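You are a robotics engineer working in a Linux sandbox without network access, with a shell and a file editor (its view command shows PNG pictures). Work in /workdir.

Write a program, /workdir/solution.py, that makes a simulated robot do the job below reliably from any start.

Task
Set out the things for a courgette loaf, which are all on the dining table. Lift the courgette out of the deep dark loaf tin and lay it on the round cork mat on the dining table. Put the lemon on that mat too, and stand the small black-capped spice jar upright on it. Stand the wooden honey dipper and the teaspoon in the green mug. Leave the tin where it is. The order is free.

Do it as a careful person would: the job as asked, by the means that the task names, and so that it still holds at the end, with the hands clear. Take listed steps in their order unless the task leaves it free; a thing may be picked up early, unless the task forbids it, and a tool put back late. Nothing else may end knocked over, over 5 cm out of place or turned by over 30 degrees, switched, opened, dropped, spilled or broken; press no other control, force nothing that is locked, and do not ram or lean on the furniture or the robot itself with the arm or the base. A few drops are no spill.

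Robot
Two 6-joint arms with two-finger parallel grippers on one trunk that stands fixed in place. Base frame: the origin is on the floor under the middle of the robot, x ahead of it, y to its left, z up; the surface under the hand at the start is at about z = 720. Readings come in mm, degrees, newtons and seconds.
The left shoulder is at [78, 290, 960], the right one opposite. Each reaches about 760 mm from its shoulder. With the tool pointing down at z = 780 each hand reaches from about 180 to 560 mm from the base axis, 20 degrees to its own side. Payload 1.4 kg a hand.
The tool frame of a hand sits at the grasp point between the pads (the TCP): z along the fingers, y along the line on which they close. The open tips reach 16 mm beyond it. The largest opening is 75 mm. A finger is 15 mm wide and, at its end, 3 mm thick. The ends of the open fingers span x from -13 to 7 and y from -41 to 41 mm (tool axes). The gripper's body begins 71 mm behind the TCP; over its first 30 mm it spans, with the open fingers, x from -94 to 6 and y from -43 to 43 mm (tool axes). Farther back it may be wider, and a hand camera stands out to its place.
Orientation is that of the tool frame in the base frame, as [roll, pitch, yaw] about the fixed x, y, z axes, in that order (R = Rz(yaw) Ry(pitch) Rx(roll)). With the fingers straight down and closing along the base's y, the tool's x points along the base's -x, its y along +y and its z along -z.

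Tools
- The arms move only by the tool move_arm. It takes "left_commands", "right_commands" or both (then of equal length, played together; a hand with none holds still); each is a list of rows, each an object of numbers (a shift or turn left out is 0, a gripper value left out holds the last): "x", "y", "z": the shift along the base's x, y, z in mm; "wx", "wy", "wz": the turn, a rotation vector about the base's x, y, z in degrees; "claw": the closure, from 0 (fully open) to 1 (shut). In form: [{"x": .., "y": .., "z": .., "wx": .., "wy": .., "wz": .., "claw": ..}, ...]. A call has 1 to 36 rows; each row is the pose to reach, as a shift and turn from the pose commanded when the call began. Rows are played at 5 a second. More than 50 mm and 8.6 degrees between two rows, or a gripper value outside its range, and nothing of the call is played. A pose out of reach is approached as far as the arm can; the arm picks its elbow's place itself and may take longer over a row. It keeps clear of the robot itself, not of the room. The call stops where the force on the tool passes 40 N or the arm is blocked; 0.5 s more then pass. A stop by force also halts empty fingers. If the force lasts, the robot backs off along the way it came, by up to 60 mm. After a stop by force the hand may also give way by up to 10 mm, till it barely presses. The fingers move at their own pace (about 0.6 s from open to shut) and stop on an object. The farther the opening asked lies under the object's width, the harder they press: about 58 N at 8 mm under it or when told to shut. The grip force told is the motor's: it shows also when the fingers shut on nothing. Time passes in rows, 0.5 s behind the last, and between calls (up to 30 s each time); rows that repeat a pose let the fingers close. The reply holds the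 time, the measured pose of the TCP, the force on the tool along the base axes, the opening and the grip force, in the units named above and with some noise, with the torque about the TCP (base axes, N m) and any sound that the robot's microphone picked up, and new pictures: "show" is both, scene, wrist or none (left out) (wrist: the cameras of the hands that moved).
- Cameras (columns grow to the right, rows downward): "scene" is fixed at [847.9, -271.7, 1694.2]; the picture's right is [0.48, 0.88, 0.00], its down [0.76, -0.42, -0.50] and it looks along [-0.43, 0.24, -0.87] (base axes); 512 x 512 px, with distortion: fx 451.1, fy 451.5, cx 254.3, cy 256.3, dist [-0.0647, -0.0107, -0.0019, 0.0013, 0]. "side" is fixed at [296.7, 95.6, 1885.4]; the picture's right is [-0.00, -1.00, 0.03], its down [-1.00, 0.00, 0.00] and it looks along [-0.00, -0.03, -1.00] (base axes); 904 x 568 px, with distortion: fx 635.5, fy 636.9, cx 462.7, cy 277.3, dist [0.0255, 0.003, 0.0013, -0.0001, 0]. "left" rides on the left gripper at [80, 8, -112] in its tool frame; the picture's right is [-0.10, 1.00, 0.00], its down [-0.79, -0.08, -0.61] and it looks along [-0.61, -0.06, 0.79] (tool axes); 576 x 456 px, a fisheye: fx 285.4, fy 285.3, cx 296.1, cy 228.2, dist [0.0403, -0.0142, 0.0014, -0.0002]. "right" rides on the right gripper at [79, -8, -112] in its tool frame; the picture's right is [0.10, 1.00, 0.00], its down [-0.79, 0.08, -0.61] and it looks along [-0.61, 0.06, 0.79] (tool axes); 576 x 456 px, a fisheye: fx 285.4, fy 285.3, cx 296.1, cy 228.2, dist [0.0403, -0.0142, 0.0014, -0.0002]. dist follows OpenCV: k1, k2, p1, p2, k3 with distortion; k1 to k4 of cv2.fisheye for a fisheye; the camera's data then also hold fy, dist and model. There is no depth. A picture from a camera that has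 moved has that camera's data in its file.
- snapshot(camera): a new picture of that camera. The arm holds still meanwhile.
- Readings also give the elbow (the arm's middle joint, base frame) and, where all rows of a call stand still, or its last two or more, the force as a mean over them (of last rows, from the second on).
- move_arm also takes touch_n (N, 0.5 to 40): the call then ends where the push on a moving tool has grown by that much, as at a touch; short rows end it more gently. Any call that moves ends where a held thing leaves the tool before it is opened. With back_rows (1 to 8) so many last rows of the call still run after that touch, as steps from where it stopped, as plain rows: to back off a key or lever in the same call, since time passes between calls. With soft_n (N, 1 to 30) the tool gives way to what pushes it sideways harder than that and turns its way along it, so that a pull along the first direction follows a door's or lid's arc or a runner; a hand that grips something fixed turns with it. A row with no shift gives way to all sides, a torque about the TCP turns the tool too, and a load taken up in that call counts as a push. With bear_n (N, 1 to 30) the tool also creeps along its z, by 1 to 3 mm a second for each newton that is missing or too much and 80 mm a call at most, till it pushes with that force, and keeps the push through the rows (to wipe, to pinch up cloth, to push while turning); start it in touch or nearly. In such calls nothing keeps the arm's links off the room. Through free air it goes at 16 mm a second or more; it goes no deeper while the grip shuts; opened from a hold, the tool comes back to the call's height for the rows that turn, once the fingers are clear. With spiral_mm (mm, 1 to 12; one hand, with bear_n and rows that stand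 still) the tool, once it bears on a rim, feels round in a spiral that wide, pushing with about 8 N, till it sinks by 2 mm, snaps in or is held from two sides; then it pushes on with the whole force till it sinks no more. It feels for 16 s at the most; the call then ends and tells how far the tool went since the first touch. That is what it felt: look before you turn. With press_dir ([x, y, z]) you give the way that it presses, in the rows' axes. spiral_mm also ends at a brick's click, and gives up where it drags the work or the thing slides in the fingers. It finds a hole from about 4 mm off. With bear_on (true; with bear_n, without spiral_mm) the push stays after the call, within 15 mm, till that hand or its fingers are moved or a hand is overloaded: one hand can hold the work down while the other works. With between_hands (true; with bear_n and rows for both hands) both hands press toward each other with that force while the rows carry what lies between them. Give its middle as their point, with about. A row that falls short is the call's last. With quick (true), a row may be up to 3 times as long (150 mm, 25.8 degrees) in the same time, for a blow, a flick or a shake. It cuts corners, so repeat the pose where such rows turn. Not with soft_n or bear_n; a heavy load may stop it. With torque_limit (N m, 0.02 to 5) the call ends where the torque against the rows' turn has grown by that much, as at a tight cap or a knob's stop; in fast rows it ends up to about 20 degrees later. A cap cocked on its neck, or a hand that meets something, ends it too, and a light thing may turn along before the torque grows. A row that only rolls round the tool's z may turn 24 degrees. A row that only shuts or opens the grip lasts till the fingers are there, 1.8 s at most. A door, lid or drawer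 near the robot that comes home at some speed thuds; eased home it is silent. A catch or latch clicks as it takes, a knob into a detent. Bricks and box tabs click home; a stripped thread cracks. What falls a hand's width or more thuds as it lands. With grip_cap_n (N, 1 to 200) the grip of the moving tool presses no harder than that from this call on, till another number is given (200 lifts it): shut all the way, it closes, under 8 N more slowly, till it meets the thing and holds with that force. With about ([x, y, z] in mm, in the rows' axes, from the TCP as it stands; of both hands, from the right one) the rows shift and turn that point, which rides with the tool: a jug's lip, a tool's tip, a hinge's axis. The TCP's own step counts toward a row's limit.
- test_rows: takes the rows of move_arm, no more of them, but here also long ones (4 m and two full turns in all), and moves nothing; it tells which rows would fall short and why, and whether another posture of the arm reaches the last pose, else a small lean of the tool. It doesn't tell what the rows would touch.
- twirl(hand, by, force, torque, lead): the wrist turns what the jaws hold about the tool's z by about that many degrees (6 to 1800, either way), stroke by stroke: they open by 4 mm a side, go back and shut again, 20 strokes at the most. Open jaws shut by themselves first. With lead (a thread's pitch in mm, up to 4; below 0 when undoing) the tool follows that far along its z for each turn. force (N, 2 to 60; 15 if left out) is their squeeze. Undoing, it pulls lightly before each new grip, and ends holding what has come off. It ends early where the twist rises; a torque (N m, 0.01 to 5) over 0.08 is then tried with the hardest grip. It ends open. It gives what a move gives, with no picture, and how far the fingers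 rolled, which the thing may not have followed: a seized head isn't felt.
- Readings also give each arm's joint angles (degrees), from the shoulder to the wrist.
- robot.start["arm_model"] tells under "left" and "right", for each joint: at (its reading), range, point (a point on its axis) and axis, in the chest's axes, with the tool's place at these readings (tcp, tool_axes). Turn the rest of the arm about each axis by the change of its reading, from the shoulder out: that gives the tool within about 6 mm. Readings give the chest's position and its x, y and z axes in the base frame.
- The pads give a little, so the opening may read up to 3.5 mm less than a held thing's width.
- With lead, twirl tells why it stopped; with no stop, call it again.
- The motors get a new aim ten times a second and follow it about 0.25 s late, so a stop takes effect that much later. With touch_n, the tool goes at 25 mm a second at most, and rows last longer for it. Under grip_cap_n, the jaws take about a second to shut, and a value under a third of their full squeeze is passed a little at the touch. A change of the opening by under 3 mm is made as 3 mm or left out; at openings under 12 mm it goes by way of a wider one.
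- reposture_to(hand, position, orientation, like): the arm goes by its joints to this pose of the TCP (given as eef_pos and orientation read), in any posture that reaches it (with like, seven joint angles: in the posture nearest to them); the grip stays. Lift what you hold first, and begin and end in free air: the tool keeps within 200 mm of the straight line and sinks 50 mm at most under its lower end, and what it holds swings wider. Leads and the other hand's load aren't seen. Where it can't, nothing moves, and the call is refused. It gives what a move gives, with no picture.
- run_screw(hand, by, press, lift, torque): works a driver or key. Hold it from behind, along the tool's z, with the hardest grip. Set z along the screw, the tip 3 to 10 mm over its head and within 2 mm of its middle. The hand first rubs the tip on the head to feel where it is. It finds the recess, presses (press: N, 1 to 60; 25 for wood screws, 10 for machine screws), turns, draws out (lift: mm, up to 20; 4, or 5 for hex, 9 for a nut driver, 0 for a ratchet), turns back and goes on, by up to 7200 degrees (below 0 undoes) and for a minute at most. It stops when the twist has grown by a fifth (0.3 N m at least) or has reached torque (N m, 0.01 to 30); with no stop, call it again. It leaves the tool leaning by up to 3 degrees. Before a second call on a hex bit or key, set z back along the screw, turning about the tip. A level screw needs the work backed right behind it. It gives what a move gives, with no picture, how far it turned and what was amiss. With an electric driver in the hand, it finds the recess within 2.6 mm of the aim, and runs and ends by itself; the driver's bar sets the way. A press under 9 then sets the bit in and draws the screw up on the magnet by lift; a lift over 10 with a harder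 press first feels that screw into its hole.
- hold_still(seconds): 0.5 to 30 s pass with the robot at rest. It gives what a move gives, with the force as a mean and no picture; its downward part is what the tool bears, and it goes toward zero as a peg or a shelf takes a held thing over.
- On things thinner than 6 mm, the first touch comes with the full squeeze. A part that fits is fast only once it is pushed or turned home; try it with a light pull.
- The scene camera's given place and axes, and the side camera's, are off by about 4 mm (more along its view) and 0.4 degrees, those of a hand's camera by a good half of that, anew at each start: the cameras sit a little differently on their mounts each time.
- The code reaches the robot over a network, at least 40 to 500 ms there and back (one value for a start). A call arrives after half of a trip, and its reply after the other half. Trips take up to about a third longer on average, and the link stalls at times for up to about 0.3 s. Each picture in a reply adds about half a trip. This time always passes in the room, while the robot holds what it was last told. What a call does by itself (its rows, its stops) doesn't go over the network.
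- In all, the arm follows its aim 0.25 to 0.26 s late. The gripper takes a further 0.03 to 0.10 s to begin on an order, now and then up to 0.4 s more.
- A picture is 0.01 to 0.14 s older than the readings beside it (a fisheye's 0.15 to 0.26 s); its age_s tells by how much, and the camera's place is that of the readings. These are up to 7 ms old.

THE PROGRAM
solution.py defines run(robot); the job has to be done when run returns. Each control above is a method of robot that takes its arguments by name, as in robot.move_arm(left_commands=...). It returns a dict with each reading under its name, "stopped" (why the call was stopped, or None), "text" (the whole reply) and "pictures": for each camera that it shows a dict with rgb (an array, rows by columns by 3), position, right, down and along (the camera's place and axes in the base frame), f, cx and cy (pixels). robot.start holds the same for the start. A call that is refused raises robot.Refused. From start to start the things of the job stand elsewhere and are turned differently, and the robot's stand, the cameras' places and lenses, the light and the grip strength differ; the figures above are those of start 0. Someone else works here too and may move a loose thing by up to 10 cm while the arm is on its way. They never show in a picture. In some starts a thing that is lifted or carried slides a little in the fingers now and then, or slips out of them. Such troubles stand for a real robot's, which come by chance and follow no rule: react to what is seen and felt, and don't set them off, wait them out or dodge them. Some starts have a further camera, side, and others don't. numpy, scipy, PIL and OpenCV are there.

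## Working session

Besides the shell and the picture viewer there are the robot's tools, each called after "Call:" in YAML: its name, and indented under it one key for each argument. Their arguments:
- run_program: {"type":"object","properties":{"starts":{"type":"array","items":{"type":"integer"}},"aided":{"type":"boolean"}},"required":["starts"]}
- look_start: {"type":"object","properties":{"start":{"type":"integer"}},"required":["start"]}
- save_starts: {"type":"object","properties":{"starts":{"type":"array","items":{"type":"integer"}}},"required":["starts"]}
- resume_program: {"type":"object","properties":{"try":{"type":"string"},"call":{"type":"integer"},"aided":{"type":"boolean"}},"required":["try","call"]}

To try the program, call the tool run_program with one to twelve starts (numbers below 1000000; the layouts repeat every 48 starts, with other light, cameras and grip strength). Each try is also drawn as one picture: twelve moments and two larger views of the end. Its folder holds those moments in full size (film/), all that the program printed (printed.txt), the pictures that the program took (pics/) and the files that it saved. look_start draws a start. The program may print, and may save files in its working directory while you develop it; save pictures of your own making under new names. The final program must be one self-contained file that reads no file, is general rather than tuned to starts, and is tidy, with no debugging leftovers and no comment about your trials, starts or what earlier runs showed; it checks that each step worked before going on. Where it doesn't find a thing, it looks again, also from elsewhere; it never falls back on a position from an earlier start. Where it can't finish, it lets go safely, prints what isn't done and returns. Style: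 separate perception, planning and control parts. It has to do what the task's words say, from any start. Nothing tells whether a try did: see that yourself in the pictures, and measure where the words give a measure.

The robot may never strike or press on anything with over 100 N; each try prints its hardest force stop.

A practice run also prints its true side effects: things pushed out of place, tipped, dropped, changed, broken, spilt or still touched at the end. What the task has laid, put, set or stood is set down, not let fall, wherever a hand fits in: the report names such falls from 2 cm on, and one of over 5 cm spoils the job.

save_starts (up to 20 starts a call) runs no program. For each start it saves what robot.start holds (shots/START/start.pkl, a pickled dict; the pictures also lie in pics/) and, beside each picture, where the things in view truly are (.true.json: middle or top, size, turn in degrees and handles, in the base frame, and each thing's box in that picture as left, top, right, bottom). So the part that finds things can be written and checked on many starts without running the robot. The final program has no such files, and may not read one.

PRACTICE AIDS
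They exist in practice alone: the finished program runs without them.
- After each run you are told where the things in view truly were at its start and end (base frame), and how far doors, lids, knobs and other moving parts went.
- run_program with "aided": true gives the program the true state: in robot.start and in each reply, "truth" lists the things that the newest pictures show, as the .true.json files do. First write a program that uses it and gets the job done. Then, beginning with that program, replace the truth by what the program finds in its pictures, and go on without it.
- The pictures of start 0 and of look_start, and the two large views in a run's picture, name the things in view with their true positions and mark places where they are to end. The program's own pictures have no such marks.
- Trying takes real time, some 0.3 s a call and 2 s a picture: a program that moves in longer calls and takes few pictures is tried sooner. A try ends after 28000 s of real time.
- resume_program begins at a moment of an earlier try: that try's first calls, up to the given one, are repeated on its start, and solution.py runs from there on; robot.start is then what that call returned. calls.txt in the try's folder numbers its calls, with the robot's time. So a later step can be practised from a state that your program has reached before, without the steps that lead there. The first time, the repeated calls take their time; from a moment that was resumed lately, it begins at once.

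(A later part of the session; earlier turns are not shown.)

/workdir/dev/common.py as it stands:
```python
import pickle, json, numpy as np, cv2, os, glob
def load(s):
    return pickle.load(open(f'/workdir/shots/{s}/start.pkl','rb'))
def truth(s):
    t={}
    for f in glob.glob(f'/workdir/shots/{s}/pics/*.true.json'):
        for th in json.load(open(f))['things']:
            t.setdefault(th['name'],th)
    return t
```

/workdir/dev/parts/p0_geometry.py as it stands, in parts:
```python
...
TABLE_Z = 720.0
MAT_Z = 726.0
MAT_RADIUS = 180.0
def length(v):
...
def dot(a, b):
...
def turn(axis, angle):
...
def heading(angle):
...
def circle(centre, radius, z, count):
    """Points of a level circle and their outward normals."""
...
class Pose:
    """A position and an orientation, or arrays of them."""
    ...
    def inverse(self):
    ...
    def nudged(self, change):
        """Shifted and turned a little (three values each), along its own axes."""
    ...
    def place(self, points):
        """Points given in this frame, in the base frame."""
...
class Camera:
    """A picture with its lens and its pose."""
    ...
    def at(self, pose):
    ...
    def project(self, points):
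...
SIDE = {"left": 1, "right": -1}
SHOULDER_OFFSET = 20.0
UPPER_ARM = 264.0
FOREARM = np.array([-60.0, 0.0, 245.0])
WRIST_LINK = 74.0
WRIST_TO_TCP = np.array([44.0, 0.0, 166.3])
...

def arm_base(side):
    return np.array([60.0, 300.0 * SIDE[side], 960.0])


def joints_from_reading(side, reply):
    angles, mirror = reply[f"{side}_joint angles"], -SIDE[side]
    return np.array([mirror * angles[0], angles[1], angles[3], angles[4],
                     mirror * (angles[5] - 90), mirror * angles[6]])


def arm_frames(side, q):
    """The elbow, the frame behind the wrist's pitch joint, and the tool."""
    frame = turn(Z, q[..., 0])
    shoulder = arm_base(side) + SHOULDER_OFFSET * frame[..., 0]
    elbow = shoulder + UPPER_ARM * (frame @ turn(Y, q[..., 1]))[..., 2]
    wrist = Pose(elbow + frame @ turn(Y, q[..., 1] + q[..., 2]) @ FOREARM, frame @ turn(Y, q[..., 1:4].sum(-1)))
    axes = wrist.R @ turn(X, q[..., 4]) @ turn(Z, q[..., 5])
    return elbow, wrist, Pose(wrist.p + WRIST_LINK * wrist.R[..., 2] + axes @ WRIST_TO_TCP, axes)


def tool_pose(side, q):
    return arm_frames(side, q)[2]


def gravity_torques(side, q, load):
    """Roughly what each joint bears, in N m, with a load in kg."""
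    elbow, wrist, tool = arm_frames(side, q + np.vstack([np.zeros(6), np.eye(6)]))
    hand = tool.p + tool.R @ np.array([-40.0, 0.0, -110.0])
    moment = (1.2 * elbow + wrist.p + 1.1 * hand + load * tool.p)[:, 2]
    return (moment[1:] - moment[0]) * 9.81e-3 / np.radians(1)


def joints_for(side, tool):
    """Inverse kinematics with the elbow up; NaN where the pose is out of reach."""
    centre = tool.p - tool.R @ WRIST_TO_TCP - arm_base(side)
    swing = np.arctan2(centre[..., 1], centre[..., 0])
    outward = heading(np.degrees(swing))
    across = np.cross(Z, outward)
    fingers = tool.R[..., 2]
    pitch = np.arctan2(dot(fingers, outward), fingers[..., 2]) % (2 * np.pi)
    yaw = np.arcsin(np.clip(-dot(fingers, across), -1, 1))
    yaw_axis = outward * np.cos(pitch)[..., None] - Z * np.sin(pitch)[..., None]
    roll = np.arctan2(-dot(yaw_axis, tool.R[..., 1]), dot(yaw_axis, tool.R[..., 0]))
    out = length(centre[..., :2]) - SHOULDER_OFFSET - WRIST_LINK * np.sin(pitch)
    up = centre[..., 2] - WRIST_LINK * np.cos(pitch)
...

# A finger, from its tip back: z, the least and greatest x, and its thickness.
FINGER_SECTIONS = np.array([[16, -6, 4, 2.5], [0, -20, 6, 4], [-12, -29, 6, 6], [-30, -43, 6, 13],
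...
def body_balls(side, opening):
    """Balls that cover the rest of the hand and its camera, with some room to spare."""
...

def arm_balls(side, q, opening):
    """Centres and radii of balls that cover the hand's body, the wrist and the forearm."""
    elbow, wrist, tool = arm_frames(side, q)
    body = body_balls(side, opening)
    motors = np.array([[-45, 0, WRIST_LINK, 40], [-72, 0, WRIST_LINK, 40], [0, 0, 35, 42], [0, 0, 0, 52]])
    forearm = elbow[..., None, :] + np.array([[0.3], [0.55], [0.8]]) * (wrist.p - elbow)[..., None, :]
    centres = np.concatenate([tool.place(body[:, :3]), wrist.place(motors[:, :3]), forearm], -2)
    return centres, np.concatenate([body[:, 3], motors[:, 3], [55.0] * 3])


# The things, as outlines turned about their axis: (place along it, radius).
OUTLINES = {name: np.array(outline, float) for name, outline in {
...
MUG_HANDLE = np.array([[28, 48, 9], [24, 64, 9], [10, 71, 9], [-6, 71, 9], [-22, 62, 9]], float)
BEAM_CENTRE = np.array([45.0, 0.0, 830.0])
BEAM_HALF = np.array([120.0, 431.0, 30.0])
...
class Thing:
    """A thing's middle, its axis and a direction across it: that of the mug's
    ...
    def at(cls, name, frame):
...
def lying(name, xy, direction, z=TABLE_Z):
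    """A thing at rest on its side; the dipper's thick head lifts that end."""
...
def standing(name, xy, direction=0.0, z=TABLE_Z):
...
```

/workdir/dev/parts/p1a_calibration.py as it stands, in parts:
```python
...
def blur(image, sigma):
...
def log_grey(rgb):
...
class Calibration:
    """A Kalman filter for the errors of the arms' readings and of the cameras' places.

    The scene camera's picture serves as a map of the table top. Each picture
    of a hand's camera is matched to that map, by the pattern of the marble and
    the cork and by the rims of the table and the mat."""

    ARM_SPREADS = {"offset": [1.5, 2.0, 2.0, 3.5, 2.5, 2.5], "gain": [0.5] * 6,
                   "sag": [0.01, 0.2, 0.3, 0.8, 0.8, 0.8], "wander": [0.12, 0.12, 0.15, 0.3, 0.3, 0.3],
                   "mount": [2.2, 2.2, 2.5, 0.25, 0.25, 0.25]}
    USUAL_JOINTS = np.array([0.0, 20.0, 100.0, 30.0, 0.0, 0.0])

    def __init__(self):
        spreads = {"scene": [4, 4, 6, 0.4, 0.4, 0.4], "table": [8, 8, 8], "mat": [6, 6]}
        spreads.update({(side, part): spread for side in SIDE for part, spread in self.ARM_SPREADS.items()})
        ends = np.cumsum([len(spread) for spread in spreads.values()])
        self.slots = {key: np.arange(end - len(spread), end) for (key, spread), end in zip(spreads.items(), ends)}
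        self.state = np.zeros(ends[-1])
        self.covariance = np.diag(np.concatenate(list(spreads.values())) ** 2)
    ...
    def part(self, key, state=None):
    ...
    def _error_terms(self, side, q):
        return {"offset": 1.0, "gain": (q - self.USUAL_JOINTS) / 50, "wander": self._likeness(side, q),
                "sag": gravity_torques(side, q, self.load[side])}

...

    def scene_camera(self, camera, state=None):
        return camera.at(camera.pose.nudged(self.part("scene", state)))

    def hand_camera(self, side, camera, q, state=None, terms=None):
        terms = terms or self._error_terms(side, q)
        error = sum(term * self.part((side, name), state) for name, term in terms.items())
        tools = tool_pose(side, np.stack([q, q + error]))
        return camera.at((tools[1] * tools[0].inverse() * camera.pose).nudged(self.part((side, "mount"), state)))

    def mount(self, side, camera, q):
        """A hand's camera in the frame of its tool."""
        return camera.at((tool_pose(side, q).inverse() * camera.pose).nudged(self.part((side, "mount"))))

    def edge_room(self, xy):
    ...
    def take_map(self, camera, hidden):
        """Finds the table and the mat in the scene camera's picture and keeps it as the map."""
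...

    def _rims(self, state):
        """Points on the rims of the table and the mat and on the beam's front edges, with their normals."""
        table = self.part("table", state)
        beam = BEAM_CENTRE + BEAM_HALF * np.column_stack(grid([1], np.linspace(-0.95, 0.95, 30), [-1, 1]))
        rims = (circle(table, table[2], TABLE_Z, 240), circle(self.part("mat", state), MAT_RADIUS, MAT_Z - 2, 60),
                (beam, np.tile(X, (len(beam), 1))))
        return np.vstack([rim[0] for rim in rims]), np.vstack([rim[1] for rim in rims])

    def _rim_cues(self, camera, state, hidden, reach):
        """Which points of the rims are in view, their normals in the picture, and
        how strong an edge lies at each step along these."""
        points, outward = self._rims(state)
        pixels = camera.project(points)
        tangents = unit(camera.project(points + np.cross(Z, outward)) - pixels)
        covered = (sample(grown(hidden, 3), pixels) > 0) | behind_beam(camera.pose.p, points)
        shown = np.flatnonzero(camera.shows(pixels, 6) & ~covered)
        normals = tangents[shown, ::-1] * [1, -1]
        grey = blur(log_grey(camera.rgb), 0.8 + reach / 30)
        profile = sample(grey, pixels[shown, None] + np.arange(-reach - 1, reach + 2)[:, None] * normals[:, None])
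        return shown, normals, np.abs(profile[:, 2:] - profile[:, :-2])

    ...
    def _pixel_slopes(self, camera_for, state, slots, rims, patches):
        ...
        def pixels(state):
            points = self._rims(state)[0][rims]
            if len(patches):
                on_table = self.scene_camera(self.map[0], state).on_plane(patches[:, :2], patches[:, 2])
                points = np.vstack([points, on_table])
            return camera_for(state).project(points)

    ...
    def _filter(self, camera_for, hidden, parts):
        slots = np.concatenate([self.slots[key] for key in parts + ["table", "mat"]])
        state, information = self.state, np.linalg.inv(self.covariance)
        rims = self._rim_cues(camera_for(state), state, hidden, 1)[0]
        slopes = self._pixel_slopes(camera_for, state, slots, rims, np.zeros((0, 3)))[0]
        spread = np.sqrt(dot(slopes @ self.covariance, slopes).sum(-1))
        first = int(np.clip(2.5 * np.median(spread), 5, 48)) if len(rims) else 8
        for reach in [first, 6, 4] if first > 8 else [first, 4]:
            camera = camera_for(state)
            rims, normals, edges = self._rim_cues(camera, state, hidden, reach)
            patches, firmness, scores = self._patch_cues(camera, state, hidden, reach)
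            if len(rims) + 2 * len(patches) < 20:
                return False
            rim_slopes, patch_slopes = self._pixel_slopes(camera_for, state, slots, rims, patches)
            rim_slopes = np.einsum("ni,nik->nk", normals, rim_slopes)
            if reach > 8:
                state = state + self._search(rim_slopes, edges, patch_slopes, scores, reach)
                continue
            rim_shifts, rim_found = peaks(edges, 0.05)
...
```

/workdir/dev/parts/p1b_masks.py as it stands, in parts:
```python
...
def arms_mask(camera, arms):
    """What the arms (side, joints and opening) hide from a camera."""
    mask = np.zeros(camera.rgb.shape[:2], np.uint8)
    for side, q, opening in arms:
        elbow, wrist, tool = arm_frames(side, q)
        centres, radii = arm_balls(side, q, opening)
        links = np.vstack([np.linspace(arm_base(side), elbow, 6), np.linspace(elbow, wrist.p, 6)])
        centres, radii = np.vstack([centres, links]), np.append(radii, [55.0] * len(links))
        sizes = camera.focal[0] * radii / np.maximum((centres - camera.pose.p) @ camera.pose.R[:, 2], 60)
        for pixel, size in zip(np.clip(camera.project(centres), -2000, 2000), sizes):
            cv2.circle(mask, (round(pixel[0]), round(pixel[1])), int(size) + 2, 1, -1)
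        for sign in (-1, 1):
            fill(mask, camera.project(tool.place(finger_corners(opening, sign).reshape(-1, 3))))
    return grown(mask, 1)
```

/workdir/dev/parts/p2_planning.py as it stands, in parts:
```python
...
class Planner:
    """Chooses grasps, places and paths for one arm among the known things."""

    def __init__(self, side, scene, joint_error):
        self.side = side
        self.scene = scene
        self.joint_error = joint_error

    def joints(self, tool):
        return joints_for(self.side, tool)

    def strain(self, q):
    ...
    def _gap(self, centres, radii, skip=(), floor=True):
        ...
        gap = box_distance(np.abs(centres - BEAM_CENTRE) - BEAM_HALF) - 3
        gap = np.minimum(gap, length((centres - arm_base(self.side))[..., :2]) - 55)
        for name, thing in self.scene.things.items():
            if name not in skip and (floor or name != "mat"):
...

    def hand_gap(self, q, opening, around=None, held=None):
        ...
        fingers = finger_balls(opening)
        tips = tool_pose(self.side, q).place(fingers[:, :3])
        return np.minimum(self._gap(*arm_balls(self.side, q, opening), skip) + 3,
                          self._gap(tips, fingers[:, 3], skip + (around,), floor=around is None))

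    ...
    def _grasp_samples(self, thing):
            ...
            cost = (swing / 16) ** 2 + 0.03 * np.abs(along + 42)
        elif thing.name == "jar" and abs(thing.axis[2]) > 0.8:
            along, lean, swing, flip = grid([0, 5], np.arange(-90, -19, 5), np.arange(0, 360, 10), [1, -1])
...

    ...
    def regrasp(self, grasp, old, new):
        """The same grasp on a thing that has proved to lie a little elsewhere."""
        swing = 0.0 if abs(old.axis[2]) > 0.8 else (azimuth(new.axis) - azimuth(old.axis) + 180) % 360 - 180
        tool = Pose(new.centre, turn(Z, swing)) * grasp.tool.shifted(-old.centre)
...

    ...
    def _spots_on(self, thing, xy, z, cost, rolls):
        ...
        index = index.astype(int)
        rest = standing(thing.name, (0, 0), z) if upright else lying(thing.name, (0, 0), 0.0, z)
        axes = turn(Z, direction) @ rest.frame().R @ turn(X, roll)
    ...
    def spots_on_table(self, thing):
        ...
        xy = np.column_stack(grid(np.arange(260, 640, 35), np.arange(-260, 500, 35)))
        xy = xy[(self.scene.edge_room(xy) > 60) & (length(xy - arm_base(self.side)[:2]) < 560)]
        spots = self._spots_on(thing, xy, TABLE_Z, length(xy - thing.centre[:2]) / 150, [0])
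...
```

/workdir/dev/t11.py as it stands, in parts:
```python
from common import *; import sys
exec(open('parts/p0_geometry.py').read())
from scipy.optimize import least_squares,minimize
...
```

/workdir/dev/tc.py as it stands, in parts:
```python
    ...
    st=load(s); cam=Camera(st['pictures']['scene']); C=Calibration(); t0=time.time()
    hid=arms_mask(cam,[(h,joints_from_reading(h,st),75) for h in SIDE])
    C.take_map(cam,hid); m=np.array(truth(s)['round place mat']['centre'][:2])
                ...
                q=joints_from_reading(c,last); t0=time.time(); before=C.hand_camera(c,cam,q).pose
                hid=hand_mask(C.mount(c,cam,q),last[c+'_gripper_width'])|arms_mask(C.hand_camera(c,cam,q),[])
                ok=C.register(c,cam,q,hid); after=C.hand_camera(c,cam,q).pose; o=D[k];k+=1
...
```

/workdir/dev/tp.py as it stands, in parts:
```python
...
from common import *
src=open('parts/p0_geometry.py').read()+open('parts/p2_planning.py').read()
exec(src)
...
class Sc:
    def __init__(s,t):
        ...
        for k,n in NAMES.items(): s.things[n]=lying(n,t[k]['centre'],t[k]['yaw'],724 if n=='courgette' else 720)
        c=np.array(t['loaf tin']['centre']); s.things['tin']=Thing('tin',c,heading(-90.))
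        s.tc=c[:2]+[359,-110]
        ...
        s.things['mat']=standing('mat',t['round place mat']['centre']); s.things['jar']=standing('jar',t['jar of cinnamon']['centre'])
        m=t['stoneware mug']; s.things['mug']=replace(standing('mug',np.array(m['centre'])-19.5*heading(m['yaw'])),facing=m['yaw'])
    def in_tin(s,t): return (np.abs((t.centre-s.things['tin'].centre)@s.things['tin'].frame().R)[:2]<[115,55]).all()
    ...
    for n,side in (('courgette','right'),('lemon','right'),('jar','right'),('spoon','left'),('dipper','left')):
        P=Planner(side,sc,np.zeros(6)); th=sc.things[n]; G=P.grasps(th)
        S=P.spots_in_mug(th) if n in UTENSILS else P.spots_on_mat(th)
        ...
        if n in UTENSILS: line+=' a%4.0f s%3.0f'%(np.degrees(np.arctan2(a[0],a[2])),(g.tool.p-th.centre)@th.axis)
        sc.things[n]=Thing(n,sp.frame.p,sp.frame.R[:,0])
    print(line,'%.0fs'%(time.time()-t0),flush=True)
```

```bash
cd /workdir/dev
python3 - <<'E'
s=open('parts/p0_geometry.py').read()
a=s.index('def arm_base(side)'); b=s.index('# A finger, from its tip back')
s=s[:a]+'''def joints_from_reading(side, reply):
    angles, mirror = reply[f"{side}_joint angles"], -SIDE[side]
    return np.array([mirror * angles[0], angles[1], angles[3], angles[4],
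                     mirror * (angles[5] - 90), mirror * angles[6]])


class Linkage:
    """An arm's links on its base, which may be a little off its nominal place."""

    def __init__(self, side, base_error=np.zeros(6)):
        self.side = side
        self.base = Pose(np.array([60.0, 300.0 * SIDE[side], 960.0]), np.eye(3)).nudged(base_error)

    def frames(self, q):
        """The elbow, the frame behind the wrist's pitch joint, and the tool."""
        frame = self.base.R @ turn(Z, q[..., 0])
        shoulder = self.base.p + SHOULDER_OFFSET * frame[..., 0]
        elbow = shoulder + UPPER_ARM * (frame @ turn(Y, q[..., 1]))[..., 2]
        wrist = Pose(elbow + frame @ turn(Y, q[..., 1] + q[..., 2]) @ FOREARM, frame @ turn(Y, q[..., 1:4].sum(-1)))
        axes = wrist.R @ turn(X, q[..., 4]) @ turn(Z, q[..., 5])
        return elbow, wrist, Pose(wrist.p + WRIST_LINK * wrist.R[..., 2] + axes @ WRIST_TO_TCP, axes)

    def tool(self, q):
        return self.frames(q)[2]

    def joints(self, tool):
        """Inverse kinematics with the elbow up; NaN where the pose is out of reach."""
        tool = self.base.inverse() * tool
        centre = tool.p - tool.R @ WRIST_TO_TCP
        swing = np.arctan2(centre[..., 1], centre[..., 0])
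        outward = heading(np.degrees(swing))
        fingers = tool.R[..., 2]
        pitch = np.arctan2(dot(fingers, outward), fingers[..., 2]) % (2 * np.pi)
        yaw = np.arcsin(np.clip(-dot(fingers, np.cross(Z, outward)), -1, 1))
        yaw_axis = outward * np.cos(pitch)[..., None] - Z * np.sin(pitch)[..., None]
        roll = np.arctan2(-dot(yaw_axis, tool.R[..., 1]), dot(yaw_axis, tool.R[..., 0]))
        out = length(centre[..., :2]) - SHOULDER_OFFSET - WRIST_LINK * np.sin(pitch)
        up = centre[..., 2] - WRIST_LINK * np.cos(pitch)
        forearm = length(FOREARM)
        cosine = (out ** 2 + up ** 2 - UPPER_ARM ** 2 - forearm ** 2) / (2 * UPPER_ARM * forearm)
        bend = np.arccos(np.where(np.abs(cosine) <= 1, cosine, np.nan))
        shoulder = np.arctan2(out, up) - np.arctan2(forearm * np.sin(bend), UPPER_ARM + forearm * np.cos(bend))
        elbow = bend - np.arctan2(FOREARM[0], FOREARM[2])
        return np.degrees(np.stack([swing, shoulder, elbow, pitch - shoulder - elbow, yaw, roll], -1))

    def torques(self, q, load):
        """Roughly what each joint bears, in N m, with a load in kg."""
        elbow, wrist, tool = self.frames(q + np.vstack([np.zeros(6), np.eye(6)]))
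        hand = tool.p + tool.R @ np.array([-40.0, 0.0, -110.0])
        moment = (1.2 * elbow + wrist.p + 1.1 * hand + load * tool.p)[:, 2]
        return (moment[1:] - moment[0]) * 9.81e-3 / np.radians(1)

    def balls(self, q, opening):
        """Centres and radii of balls that cover the hand's body, the wrist and the forearm."""
        elbow, wrist, tool = self.frames(q)
        body = body_balls(self.side, opening)
        motors = np.array([[-45, 0, WRIST_LINK, 40], [-72, 0, WRIST_LINK, 40], [0, 0, 35, 42], [0, 0, 0, 52]])
        forearm = elbow[..., None, :] + np.array([[0.3], [0.55], [0.8]]) * (wrist.p - elbow)[..., None, :]
        centres = np.concatenate([tool.place(body[:, :3]), wrist.place(motors[:, :3]), forearm], -2)
        return centres, np.concatenate([body[:, 3], motors[:, 3], [55.0] * 3])


NOMINAL = {side: Linkage(side) for side in SIDE}

'''+s[b:]
a=s.index('def arm_balls(side'); b=s.index('# The things, as outlines')
s=s[:a]+s[b:]
open('parts/p0_geometry.py','w').write(s)

s=open('parts/p1a_calibration.py').read()
a=s.index('    ARM_SPREADS'); b=s.index('    USUAL_JOINTS')
s=s[:a]+'''    ARM_SPREADS = {"offset": [1.0, 1.2, 1.5, 3.5, 2.5, 2.5], "gain": [0.3] * 6,
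                   "sag": [0.01, 0.1, 0.2, 0.6, 0.5, 0.4], "wander": [0.1, 0.1, 0.12, 0.25, 0.25, 0.3],
                   "base": [11, 9, 8, 0.5, 1.1, 0.2], "mount": [2.0, 2.0, 2.4, 0.22, 0.22, 0.22]}
'''+s[b:]
s=s.replace('gravity_torques(side, q, self.load[side])','NOMINAL[side].torques(q, self.load[side])')
s=s.replace('''        tools = tool_pose(side, np.stack([q, q + error]))
        return camera.at((tools[1] * tools[0].inverse() * camera.pose).nudged(self.part((side, "mount"), state)))

    def mount(self, side, camera, q):
        """A hand's camera in the frame of its tool."""
        return camera.at((tool_pose(side, q).inverse() * camera.pose).nudged(self.part((side, "mount"))))
''','''        return camera.at(self.linkage(side, state).tool(q + error) * self.mounted(side, camera, q, state).pose)

    def mounted(self, side, camera, q, state=None):
        """A hand's camera in the frame of its tool."""
        given = NOMINAL[side].tool(q).inverse() * camera.pose
        return camera.at(given.nudged(self.part((side, "mount"), state)))
''')
s=s.replace('''    def scene_camera(self''','''    def linkage(self, side, state=None):
        return Linkage(side, self.part((side, "base"), state))

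    def scene_camera(self''')
s=s.replace('''        grey = blur(log_grey(camera.rgb), 0.8 + reach / 30)
''','''        grey = blur(camera.rgb.astype(np.float32).mean(-1), 0.8 + reach / 30)
''').replace('''        return shown, normals, np.abs(profile[:, 2:] - profile[:, :-2])''','''        return shown, normals, np.abs(profile[:, 2:] - profile[:, :-2]) / (profile.mean(-1, keepdims=True) + 5)''')
open('parts/p1a_calibration.py','w').write(s)
s=open('parts/p1b_masks.py').read()
s=s.replace('''    for side, q, opening in arms:
        elbow, wrist, tool = arm_frames(side, q)
        centres, radii = arm_balls(side, q, opening)
        links = np.vstack([np.linspace(arm_base(side), elbow, 6)''','''    for linkage, q, opening in arms:
        elbow, wrist, tool = linkage.frames(q)
        centres, radii = linkage.balls(q, opening)
        links = np.vstack([np.linspace(linkage.base.p, elbow, 6)''').replace('(side, joints and opening)','(linkage, joints and opening)')
open('parts/p1b_masks.py','w').write(s)
E
sed -i 's/\[(h,joints_from/[(NOMINAL[h],joints_from/g; s/C.mount(/C.mounted(/' tc.py;  python3 tc.py maps | tr -d '[]' | awk '{a+=$2;b+=$3;c+=$4;d+=$5;e+=$6;f+=$9;g+=$2*$2} END {print a/NR,b/NR,c/NR,d/NR,e/NR,f/NR,sqrt(g/NR)}'; python3 tc.py 004_start1;  python3 tc.py 006_start10; python3 tc.py 005_start1 | tail -28
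```

```text
-2.95333 0.891667 -3.46 0.193333 -0.915 4.45667 3.80592
l True jump [-9.6 -0.4  2.4] [ 0.2 -0.1 -1. ] vs old [-2.  -1.3  0.3] [-0.1  0.1  0.2] mat [-2.1 -0.1] 0.7
l True jump [ 3.3  0.5 -3.7] [-0.  -0.6  0.3] vs old [-3.1 -0.1  0.2] [-0.   0.   0.1] mat [-3.2  0.7] 0.7
l True jump [-2.1  0.4 -0.6] [-0.   0.2 -0.3] vs old [-3.6 -0.7 -0.6] [ 0.  -0.1  0.1] mat [-3.4  1.2] 0.8
l True jump [-0.1 -0.3 -1.2] [ 0.  -0.3 -0.1] vs old [-3.4  1.3  0.5] [-0.  0. -0.] mat [-4.1  1.6] 0.4
l True jump [-0.  -1.2 -0. ] [-0.2 -0.2 -0.1] vs old [-3.6  0.4 -0.3] [-0. -0. -0.] mat [-3.8  1.9] 0.4
l True jump [0.4 0.6 0.5] [0.1 0.  0.2] vs old [-4.  -0.9 -1.1] [ 0.1 -0.1  0.2] mat [-3.8  1.9] 0.4
l True jump [ 2.1 -0.4 -0.6] [-0.1  0.1 -0. ] vs old [-2.9 -1.5 -1.7] [-0.  -0.1  0.2] mat [-2.7  1.8] 0.5
l True jump [ 0.9  1.  -0.1] [ 0.1 -0.1 -0.1] vs old [-2.6  0.4  0.5] [ 0.  -0.1  0.1] mat [-2.9  1.9] 0.7
l True jump [-0.3 -0.2  0.1] [-0.   0.  -0.2] vs old [-3.4 -0.3  0.8] [ 0. -0.  0.] mat [-2.9  1.9] 0.4
l True jump [-0.6 -0.3  0.3] [-0.2  0.1 -0. ] vs old [-2.3 -0.4 -0.5] [ 0.1 -0.   0.1] mat [-2.9  2. ] 0.4
l True jump [-0.2  0.  -0.1] [-0.   0.1 -0. ] vs old [-2.9 -0.5 -0.1] [ 0.1 -0.1  0. ] mat [-2.9  2. ] 0.4
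l True jump [ 0.4 -0.3  0.3] [-0.1 -0.1 -0.1] vs old [-2.3  0.7  0.2] [ 0. -0.  0.] mat [-3.  2.] 0.5
l True jump [ 0.2 -0.3  0. ] [-0.1 -0.1 -0. ] vs old [-2.8 -0.1  0.1] [ 0.  -0.   0.1] mat [-3.1  2. ] 0.4
l True jump [ 0.4 -0.1 -0.1] [-0.1 -0.2 -0. ] vs old [-3.5 -0.6 -0.1] [ 0.  -0.1  0.1] mat [-3.2  2. ] 0.4
r True jump [ 2.4  0.2 -2.1] [-3.4  1.6  1.1] vs old [-2.2 -0.3 -0.2] [ 0.  -0.   0.1] mat [-3.2  1.3] 0.8
r True jump [0.9 0.6 4.5] [-0.4  0.3  0. ] vs old [-1.9 -0.8 -1.1] [-0.  -0.1  0.1] mat [-3.2  1.2] 0.7
r True jump [ 1.1 -0.5 -1. ] [-0.6 -0.3 -0. ] vs old [-1.6 -0.5 -0.3] [0.  0.1 0. ] mat [-3.1  1.2] 0.7
r True jump [-0.4 -0.3 -0.1] [-0.2 -0.2  0.1] vs old [-1.9 -0.3 -0.3] [ 0. -0.  0.] mat [-3.1  1.2] 0.5
r True jump [-0.2 -1.5  0.4] [-0.1  0.  -0. ] vs old [-2.5 -0.1  0.2] [-0.  -0.   0.1] mat [-3.1  1.2] 0.5
r True jump [-0.1  1.   0.5] [0.1 0.1 0.3] vs old [-2.9 -0.7 -0.4] [ 0.  -0.1  0.1] mat [-3.1  1.2] 0.7
r True jump [ 0.7 -0.7  0.4] [-0.1 -0.2 -0.1] vs old [-2.4 -0.5 -0.8] [-0.  -0.1  0.1] mat [-3.2  1.2] 0.5
r True jump [0.1 0.8 0.3] [0.3 0.  0.3] vs old [-1.6 -1.4 -0.4] [0.2 0.1 0.1] mat [-3.3  1.2] 0.5
r True jump [-3.2  0.2 -5.1] [ 0.1  1.1 -0. ] vs old [-0.2 -0.9  0.8] [0.1 0.2 0.1] mat [-3.3  1.1] 0.5
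r True jump [-0.4  0.6 -0.6] [0.1 0.2 0. ] vs old [-1.3 -1.8  0.4] [0.3 0.2 0.1] mat [-3.3  1.1] 0.5
r True jump [ 1.2 -0.   1. ] [-0.1 -0.4 -0.1] vs old [-2.6 -0.5 -0.2] [ 0.  -0.1  0.1] mat [-3.3  1.2] 0.5
r True jump [0.3 0.3 0.6] [ 0.3 -0.4 -0.1] vs old [-2.5 -0.2 -0.1] [ 0.  -0.   0.1] mat [-3.3  1.1] 0.5
r True jump [-0.8  0.1 -0.3] [-0.   0.2 -0. ] vs old [-2.4 -0.7 -0.6] [ 0.  -0.1  0.1] mat [-3.3  1.1] 0.5
r True jump [-0.2  1.3 -0.5] [ 0.3  0.2 -0.1] vs old [-2.3 -1.1 -0.3] [ 0.1 -0.1  0.2] mat [-3.3  1. ] 0.5
scene [-3.3  1.8 13.1  0.3 -0.   0.2]
table [776.3 -49.6 566.4]
mat [ 556.7 -279. ]
('left', 'offset') [ 0.3  0.1  0.6 -1.   1.1  1.3]
('left', 'gain') [-0.3 -0.  -0.3 -0.1 -0.1 -0. ]
('left', 'sag') [ 0.   0.  -0.1 -0.2 -0.2  0. ]
('left', 'wander') [ 0.  -0.  -0.  -0.1  0.   0. ]
('left', 'base') [-5.1 -3.3  1.4  0.2 -0.6  0. ]
('left', 'mount') [ 0.6  0.9 -0.8 -0.1  0.2  0.2]
('right', 'offset') [ 0.3  0.1  0.1  3.   2.1 -3.1]
('right', 'gain') [-0.3  0.1 -0.4 -0.  -0.2 -0. ]
('right', 'sag') [-0.  -0.  -0.1 -0.4 -0.3 -0. ]
('right', 'wander') [ 0.   0.   0.   0.  -0.1  0.2]
('right', 'base') [11.   6.5 -5.2  0.4 -0.9  0. ]
('right', 'mount') [ 1.5 -0.5 -0.7 -0.2 -0.  -0.1]
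l True jump [ 5.6  1.4 11.7] [ 0.8  5.5 -0.3] vs old [-1.   9.2  0.2] [-0.  -0.3 -0.4] mat [-2.4  6.3] 0.7
l True jump [ 4.4 -2.4 -2.9] [-0.   0.7 -0.1] vs old [0.8 7.4 0.9] [ 0.1 -0.  -0.4] mat [-2.8  5.5] 0.8
l True jump [-2.3  3.6  0. ] [0.1 0.7 0.2] vs old [0.1 7.4 0.7] [ 0.1 -0.  -0.3] mat [-2.3  6.1] 0.8
l True jump [-0.8  0.7  0. ] [0.1 0.2 0.1] vs old [-0.   8.1  0.3] [ 0.  -0.  -0.3] mat [-2.3  6.2] 0.8
l True jump [-0.9 -0.9 -0.5] [ 0.1  0.  -0.2] vs old [-0.5  7.5  0.1] [ 0.  -0.  -0.4] mat [-2.6  6.1] 0.5
l True jump [-0.5 -0.8 -0. ] [ 0.1  0.1 -0.2] vs old [-1.   8.2  0.7] [-0.1  0.  -0.3] mat [-2.8  6.3] 0.5
l False jump [ 0.  0. -0.] [-0. -0.  0.] vs old [0.3 5.7 2.7] [-0.2 -0.1 -0.5] mat [-2.8  6.3] 0.7
l True jump [ 0.6  1.4 -2. ] [ 0.2  0.1 -0.1] vs old [-3.8  7.8  0.1] [ 0.  -0.5 -0.4] mat [-2.7  6. ] 0.6
l True jump [ 0.9  0.1 -0.3] [-0.  -0.4 -0.2] vs old [-3.5  8.3 -0.6] [-0.1 -0.4 -0.3] mat [-2.8  6. ] 0.6
l False jump [-0.  0. -0.] [0. 0. 0.] vs old [ 4.7 17.1  6.1] [ 0.3 -0.1 -1.5] mat [-2.8  6. ] 0.6
scene [-1.8 -2.2 12.5  0.1 -0.2 -0.3]
table [726.5 -44.5 567.3]
mat [ 507.2 -274. ]
('left', 'offset') [-0.4  0.1  0.5  6.  -1.3 -0.1]
('left', 'gain') [-0.   0.1 -0.1 -0.1 -0.1 -0. ]
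('left', 'sag') [ 0.   0.  -0.  -0.7 -0.1 -0. ]
('left', 'wander') [ 0. -0. -0. -0. -0.  0.]
('left', 'base') [21.3  0.5 -5.1 -0.  -0.7 -0. ]
('left', 'mount') [ 2.2 -0.7 -0.9 -0.  -0.  -0.1]
('right', 'offset') [0. 0. 0. 0. 0. 0.]
('right', 'gain') [0. 0. 0. 0. 0. 0.]
('right', 'sag') [0. 0. 0. 0. 0. 0.]
('right', 'wander') [0. 0. 0. 0. 0. 0.]
('right', 'base') [0. 0. 0. 0. 0. 0.]
('right', 'mount') [0. 0. 0. 0. 0. 0.]
l True jump [-0.  -0.6  1.2] [-0.7 -1.9 -0.2] vs old [-3.6 -0.8 -0.5] [-0.  0.  0.] mat [-4.3  0.5] 0.6
r True jump [-0.7 -0.6 -0.4] [-0.2  0.1 -0.1] vs old [-2.8 -0.4  0.3] [-0.1  0.1  0.1] mat [-4.3  0.6] 0.7
l True jump [-0.8 -0.4 -0.4] [-0.  0.  0.] vs old [-3.1 -0.7 -1. ] [-0.1  0.  -0. ] mat [-4.5  0.7] 0.4
r True jump [-0.6 -1.1 -0.4] [-0.   0.2  0. ] vs old [-4.1  0.9 -0.2] [-0.3 -0.1  0.1] mat [-4.7  0.7] 0.7
l True jump [-0.3 -0.2 -0.1] [-0.  0.  0.] vs old [-4.  -1.3 -1.4] [-0.1 -0.   0. ] mat [-4.8  0.7] 0.4
r True jump [-0.3  0.3 -0. ] [-0.1  0.2  0.2] vs old [-4.  -0.5 -0.4] [ 0.  -0.   0.1] mat [-5.1  0.8] 0.4
l True jump [-0.2 -0.1 -0.1] [-0.  0.  0.] vs old [-4.4 -1.7 -1.7] [-0.1 -0.   0. ] mat [-5.2  0.8] 0.4
r True jump [-0.7 -0.1  0.1] [-0.1 -0.1  0.4] vs old [-4.3 -2.1 -0.7] [ 0.2 -0.1  0.1] mat [-5.2  0.9] 0.5
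l True jump [-0.1 -0.1 -0.1] [-0.  0. -0.] vs old [-4.7 -1.6 -1.7] [-0.1 -0.   0. ] mat [-5.3  0.9] 0.4
r True jump [0.4 0.  0.1] [-0.1 -0.1 -0.2] vs old [-4.8 -1.2 -1.7] [ 0.  -0.2  0.1] mat [-5.3  0.8] 0.5
l True jump [-0.1 -0.1 -0. ] [ 0. -0.  0.] vs old [-5.  -1.3 -2.2] [-0.1 -0.   0.1] mat [-5.4  0.9] 0.4
r True jump [-0.2 -0.3 -0.3] [-0.   0.1 -0. ] vs old [-4.   0.2 -0.1] [-0.1  0.   0.2] mat [-5.4  0.8] 0.5
l True jump [-0.1 -0.1 -0. ] [-0.  0.  0.] vs old [-4.5 -1.4 -1.7] [-0.1 -0.   0. ] mat [-5.5  0.8] 0.4
scene [-6.2  1.3 15.   0.3  0.1  0.2]
table [774.3 -49.6 565.9]
mat [ 554.5 -279.2]
('left', 'offset') [ 0.1 -0.3  0.1 -1.2  0.5  0.4]
('left', 'gain') [-0.  0.  0. -0.  0.  0.]
('left', 'sag') [ 0.  0. -0.  0.  0. -0.]
('left', 'wander') [-0. -0.  0.  0.  0. -0.]
('left', 'base') [-5.6 -0.5 -1.9 -0.  -0.2  0. ]
('left', 'mount') [-0.2 -0.1  0.  -0.   0.   0. ]
('right', 'offset') [ 0.3  0.1  1.4  1.7  1.8 -2.9]
('right', 'gain') [-0.1  0.   0.   0.   0.  -0.1]
('right', 'sag') [ 0.  -0.  -0.1 -0.  -0.  -0. ]
('right', 'wander') [-0.  0.  0.  0. -0.  0.]
('right', 'base') [11.9  6.3 -0.5  0.2 -1.3  0. ]
('right', 'mount') [ 1.5 -0.1  0.1 -0.2  0.  -0.1]
```

```bash
cd /workdir/dev; cat > tb2.py <<'E'
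import sys,time,pickle
from common import *
exec(''.join(open('parts/'+f).read() for f in ('p0_geometry.py','p1a_calibration.py','p1b_masks.py')))
np.set_printoptions(precision=1,suppress=True,linewidth=200)
S=[]
for s in range(0,60,2):
    st=load(s); cam=Camera(st['pictures']['scene']); S.append((cam,arms_mask(cam,[(NOMINAL[h],joints_from_reading(h,st),75) for h in SIDE]),np.array(truth(s)['round place mat']['centre'][:2]),find_mat_and_table(cam)))
for dx,dz,dh,mr in ((0,0,0,180),(2,0,0,180),(2,-2,0,180),(0,-3,0,180),(2,0,0,179),(2,0,2,180)):
    BEAM_CENTRE=np.array([45.+dx,0,830+dz]); BEAM_HALF=np.array([120,431,30.+dh]); MAT_RADIUS=mr; o=[]
    for cam,hid,m,f in S:
        find_mat_and_table=lambda c:f
        C=Calibration(); C.take_map(cam,hid); o.append([*(C.part('mat')-m),C.part('table')[2],*C.part('scene')*[1,1,1,10,10,10]])
    print(dx,dz,dh,mr,np.mean(o,0),np.std(o,0))
E
python3 tb2.py
```

```text
0 0 0 180 [ -3.    1.1 565.7  -0.5  -0.8   4.    0.6  -0.   -0.6] [2.4 6.3 2.2 1.3 1.1 5.5 1.6 1.3 1.8]
2 0 0 180 [ -1.8   1.1 565.5  -0.5  -0.5   4.1   0.3  -0.1  -0.4] [2.3 6.3 2.2 1.1 1.  5.4 1.5 1.1 1.8]
2 -2 0 180 [ -0.5   1.2 565.2  -0.5  -0.3   4.2   0.   -0.1  -0.3] [2.2 6.3 2.1 1.1 1.  5.3 1.6 1.  1.8]
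0 -3 0 180 [ -1.2   1.1 565.3  -0.5  -0.4   4.2   0.1  -0.1  -0.4] [2.2 6.3 2.1 1.1 1.  5.3 1.6 1.1 1.8]
2 0 0 179 [ -2.5   1.7 564.5  -0.6  -0.5   6.    0.3   0.1  -0.5] [2.8 6.4 2.5 1.2 1.3 5.  1.5 1.3 1.8]
2 0 2 180 [ -1.6   1.1 565.8  -0.5  -0.8   3.6   0.2  -0.   -0.4] [2.1 6.3 2.2 1.2 1.1 5.3 1.6 1.1 1.9]
```

```bash
cd /workdir/dev; python3 - <<'E'
s=open('parts/p0_geometry.py').read()
s=s.replace('[45.0, 0.0, 830.0]','[46.5, 0.0, 828.5]')
open('parts/p0_geometry.py','w').write(s)
s=open('parts/p1a_calibration.py').read()
s=s.replace('''    def _rims(self, state):''','''    def _rims(self, state, eye):''')
s=s.replace('''        rims = (circle(table, table[2], TABLE_Z, 240), circle(self.part("mat", state), MAT_RADIUS, MAT_Z - 2, 60),
                (beam, np.tile(X, (len(beam), 1))))
''','''        mat, outward = circle(self.part("mat", state), MAT_RADIUS, MAT_Z, 60)
        mat[:, 2] -= 3 + 3 * np.tanh(dot(eye - mat, outward) / 30)
        rims = circle(table, table[2], TABLE_Z, 240), (mat, outward), (beam, np.tile(X, (len(beam), 1)))
''')
s=s.replace("points, outward = self._rims(state)","points, outward = self._rims(state, camera.pose.p)")
s=s.replace('''            points = self._rims(state)[0][rims]
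''','''            camera = camera_for(state)
            points = self._rims(state, camera.pose.p)[0][rims]
''').replace("return camera_for(state).project(points)","return camera.project(points)")
open('parts/p1a_calibration.py','w').write(s)
E
sed -i 's/for dx,dz,dh,mr in .*/for dx,dz,dh,mr in ((1.5,-1.5,0,180),):/' tb2.py; python3 tb2.py; python3 tc.py 007_start3 | tail -30
```

```text
1.5 -1.5 0 180 [ -0.5   0.1 567.1  -0.1   0.4   0.9   0.6  -0.3  -0.1] [2.1 6.1 2.1 1.  0.9 5.3 1.6 0.9 1.8]
r True jump [ 0.5 -0.6 -0.3] [ 0.   0.  -0.1] vs old [-5.7 -7.1 -4.4] [-0.  -0.6  0.3] mat [-0.1 -3.7] 0.5
r True jump [-0.2  0.3  0.2] [0.1 0.1 0.1] vs old [-4.8 -8.  -3.4] [ 0.  -0.4  0.4] mat [-0.1 -3.7] 0.5
r True jump [-0.   0.1 -0. ] [-0.1 -0.1  0. ] vs old [-4.3 -8.9 -4.6] [ 0.2 -0.4  0.3] mat [-0.  -3.7] 0.5
r True jump [-0.1 -0.4  0.2] [-0.1  0.  -0. ] vs old [-4.4 -9.4 -6. ] [ 0.2 -0.5  0.7] mat [-0.  -3.7] 0.5
r True jump [-0.1 -0.1 -0.3] [-0.   0.   0.1] vs old [ -3.9 -10.2  -8.5] [ 0.4 -0.6  0.9] mat [ 0.  -3.7] 0.4
r True jump [-0.3 -0.1  0.1] [ 0.1  0.2 -0.1] vs old [-4.7 -9.  -5.9] [ 0.1 -0.5  0.7] mat [ 0.  -3.7] 0.5
r True jump [ 0.4  0.2 -0.2] [ 0.  -0.1  0. ] vs old [-4.3 -8.6 -4.7] [ 0.1 -0.5  0.4] mat [ 0.1 -3.7] 0.5
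r True jump [-0.5 -0.1 -0.2] [-0.2  0.1  0.2] vs old [ -6.  -10.9  -3.9] [ 0.  -0.4  1.1] mat [ 0.1 -3.7] 0.5
r True jump [-0.5  0.7  0.5] [ 0.1  0.2 -0.1] vs old [-8.8 -8.9 -7.7] [-0.4 -0.6  1. ] mat [ 0.1 -3.8] 0.5
r True jump [-0.   0.3 -0.2] [-0.1  0.  -0.1] vs old [ -6.3 -10.8  -4.2] [-0.  -0.4  1.1] mat [ 0.1 -3.8] 0.5
r True jump [ 0.1 -0.  -0.1] [-0. -0. -0.] vs old [-4.3 -8.7 -4.6] [ 0.1 -0.5  0.4] mat [ 0.1 -3.8] 0.5
r True jump [ 0.2  0.3 -0.4] [ 0.1 -0.  -0.1] vs old [-5.2 -8.6 -6.8] [ 0.5 -0.5  0.6] mat [ 0.1 -3.9] 0.5
r True jump [-0.   0.5 -0.1] [ 0.1 -0.  -0. ] vs old [-7.9 -7.4 -5.7] [ 0.2 -0.5  0.9] mat [ 0.2 -3.9] 0.5
r True jump [ 0.2  0.1 -0.4] [0.  0.  0.1] vs old [-4.9 -8.6 -6.9] [ 0.4 -0.5  0.7] mat [ 0.1 -4. ] 0.5
r True jump [ 0.  -0.1  0.1] [-0. -0.  0.] vs old [-4.5 -8.6 -4.7] [ 0.1 -0.5  0.4] mat [ 0.2 -4. ] 0.5
scene [-2.6  3.6 -2.7 -0.1  0.2 -0.2]
table [782.8 -54.1 569.2]
mat [ 560.2 -284. ]
('left', 'offset') [0. 0. 0. 0. 0. 0.]
('left', 'gain') [0. 0. 0. 0. 0. 0.]
('left', 'sag') [0. 0. 0. 0. 0. 0.]
('left', 'wander') [0. 0. 0. 0. 0. 0.]
('left', 'base') [0. 0. 0. 0. 0. 0.]
('left', 'mount') [0. 0. 0. 0. 0. 0.]
('right', 'offset') [-0.6  0.3 -0.1  0.2 -2.  -1.7]
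('right', 'gain') [-0.1  0.   0.1 -0.1 -0.2 -0.1]
('right', 'sag') [-0.  -0.  -0.1 -0.4 -0.3 -0. ]
('right', 'wander') [ 0.  0. -0.  0.  0. -0.]
('right', 'base') [ 2.4 -4.8 -0.9 -0.1 -1.  -0. ]
('right', 'mount') [-1.2 -1.5 -1.5 -0.  -0.1 -0.1]
```

```bash
cd /workdir/dev; python3 - <<'E'
s=open('parts/p2_planning.py').read()
s=s.replace('''    def __init__(self, side, scene, joint_error):
        self.side = side
        self.scene = scene
        self.joint_error = joint_error

    def joints(self, tool):
        return joints_for(self.side, tool)
''','''    def __init__(self, linkage, joint_error, scene):
        self.linkage = linkage
        self.joints = linkage.joints
        self.joint_error = joint_error
        self.scene = scene
''')
s=s.replace("arm_base(self.side)[:2]","self.linkage.base.p[:2]").replace("arm_base(self.side)","self.linkage.base.p")
s=s.replace("tool_pose(self.side, q)","self.linkage.tool(q)").replace("arm_balls(self.side, q, opening)","self.linkage.balls(q, opening)")
s=s.replace("standing(thing.name, (0, 0), z)","standing(thing.name, (0, 0), z=z)")
s=s.replace("abs(thing.axis[2]) > 0.8","thing.upright").replace("abs(old.axis[2]) > 0.8","old.upright")
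open('parts/p2_planning.py','w').write(s)
s=open('tp.py').read()
s=s.replace("Thing('tin',c,heading(-90.))","lying('tin',c,-90.)").replace("replace(standing('mug',np.array(m['centre'])-19.5*heading(m['yaw'])),facing=m['yaw'])","standing('mug',np.array(m['centre'])-19.5*heading(m['yaw']),m['yaw'])")
s=s.replace("Planner(side,sc,np.zeros(6))","Planner(NOMINAL[side],np.zeros(6),sc)").replace("Thing(n,sp.frame.p,sp.frame.R[:,0])","Thing.at(n,sp.frame)")
open('tp.py','w').write(s)
E
python3 tp.py "[0,2,6,18,21,26,28,41,3,7,30]"; python3 - <<'E'
from common import *
for s in range(48):
    t=truth(s); f=lambda k:'%4d %4d %4d'%(*t[k]['centre'][:2],t[k]['yaw'])
    if t['teaspoon']['centre'][0]<235 or t['lemon']['centre'][0]<235: print(s,'tin',f('loaf tin'),'| spoon',f('teaspoon'),'| lemon',f('lemon'))
E
```

```text
 0 | cou  2.1( 1.6) | lem NONE g0 | jar  0.2( 0.0) | spo NONE g0 | dip  1.4( 0.1) a  80 s-35 2s
 2 | cou  1.9( 1.5) | lem NONE g0 | jar  0.4( 0.0) | spo  1.8( 0.5) a  95 s-42 | dip  8.0( 0.5) a  70 s-38 2s
 6 | cou  3.1( 2.5) | lem  1.2( 0.8) | jar  0.4( 0.0) | spo NONE g0 | dip  1.4( 0.1) a  80 s-35 2s
18 | cou  2.2( 1.8) | lem NONE g0 | jar  0.2( 0.0) | spo NONE g91 | dip  3.2( 1.4) a -50 s-54 2s
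21 | cou  2.2( 1.8) | lem NONE g0 | jar  0.2( 0.0) | spo  4.4( 3.2) a  75 s-37 | dip 16.0( 4.4) a  95 s-32 2s
26 | cou  3.1( 2.5) | lem NONE g0 | jar  0.4( 0.0) | spo NONE g0 | dip  8.0( 6.0) a -75 s-58 2s
28 | cou  2.2( 1.8) | lem  4.3( 3.9) | jar  0.6( 0.2) | spo NONE g0 | dip  1.5( 0.4) a -55 s-50 2s
41 | cou  3.0( 1.8) | lem  0.6( 0.0) | jar  0.3( 0.1) | spo NONE g442 | dip  2.8( 0.7) a 100 s-31 2s
 3 | cou  2.1( 1.8) | lem  0.4( 0.0) | jar  0.3( 0.1) | spo  1.7( 0.4) a  90 s-33 | dip NONE g175 2s
 7 | cou  2.1( 1.8) | lem  0.5( 0.0) | jar  0.5( 0.2) | spo  1.3( 0.1) a  90 s-33 | dip NONE g206 4s
30 | cou  6.2( 5.7) | lem  0.6( 0.0) | jar  3.2( 2.5) | spo  1.5( 0.5) a  60 s-48 | dip NONE g37 2s
0 tin  320  110  -90 | spoon  200  100    0 | lemon  192    9  132
6 tin  320  160  -90 | spoon  178  180 -101 | lemon  207 -127    0
9 tin  370  160  -90 | spoon  238  156  -94 | lemon  208   -3  -50
10 tin  370   60  -90 | spoon  212   58  -72 | lemon  241  -97 -120
17 tin  370  110  -90 | spoon  251  181 -113 | lemon  215  -97  166
18 tin  370  110  -90 | spoon  256  121  -97 | lemon  203  -34   62
20 tin  370  160  -90 | spoon  223  196  -97 | lemon  219    4  110
21 tin  370  110  -90 | spoon  215  131  -82 | lemon  201  -34 -111
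23 tin  370  110  -90 | spoon  232  158  -92 | lemon  249 -120  -46
24 tin  370  110  -90 | spoon  271   82   87 | lemon  211  -87  142
25 tin  370  110  -90 | spoon  202   50  -91 | lemon  255 -133 -117
26 tin  320  160  -90 | spoon  220  203  -85 | lemon  201   33  -98
28 tin  370  110  -90 | spoon  224   85  -25 | lemon  211  -74 -123
29 tin  370  160  -90 | spoon  219  120   65 | lemon  282 -102  -83
32 tin  370   60  -90 | spoon  207   49   78 | lemon  273 -229  125
40 tin  370   60  -90 | spoon  259  147   83 | lemon  220 -181 -166
43 tin  370  160  -90 | spoon  268  270  -96 | lemon  219   34  147
45 tin  370  110  -90 | spoon  228   97   93 | lemon  249  -89   90
46 tin  370  160  -90 | spoon  220  121   98 | lemon  269  -82  -20
```

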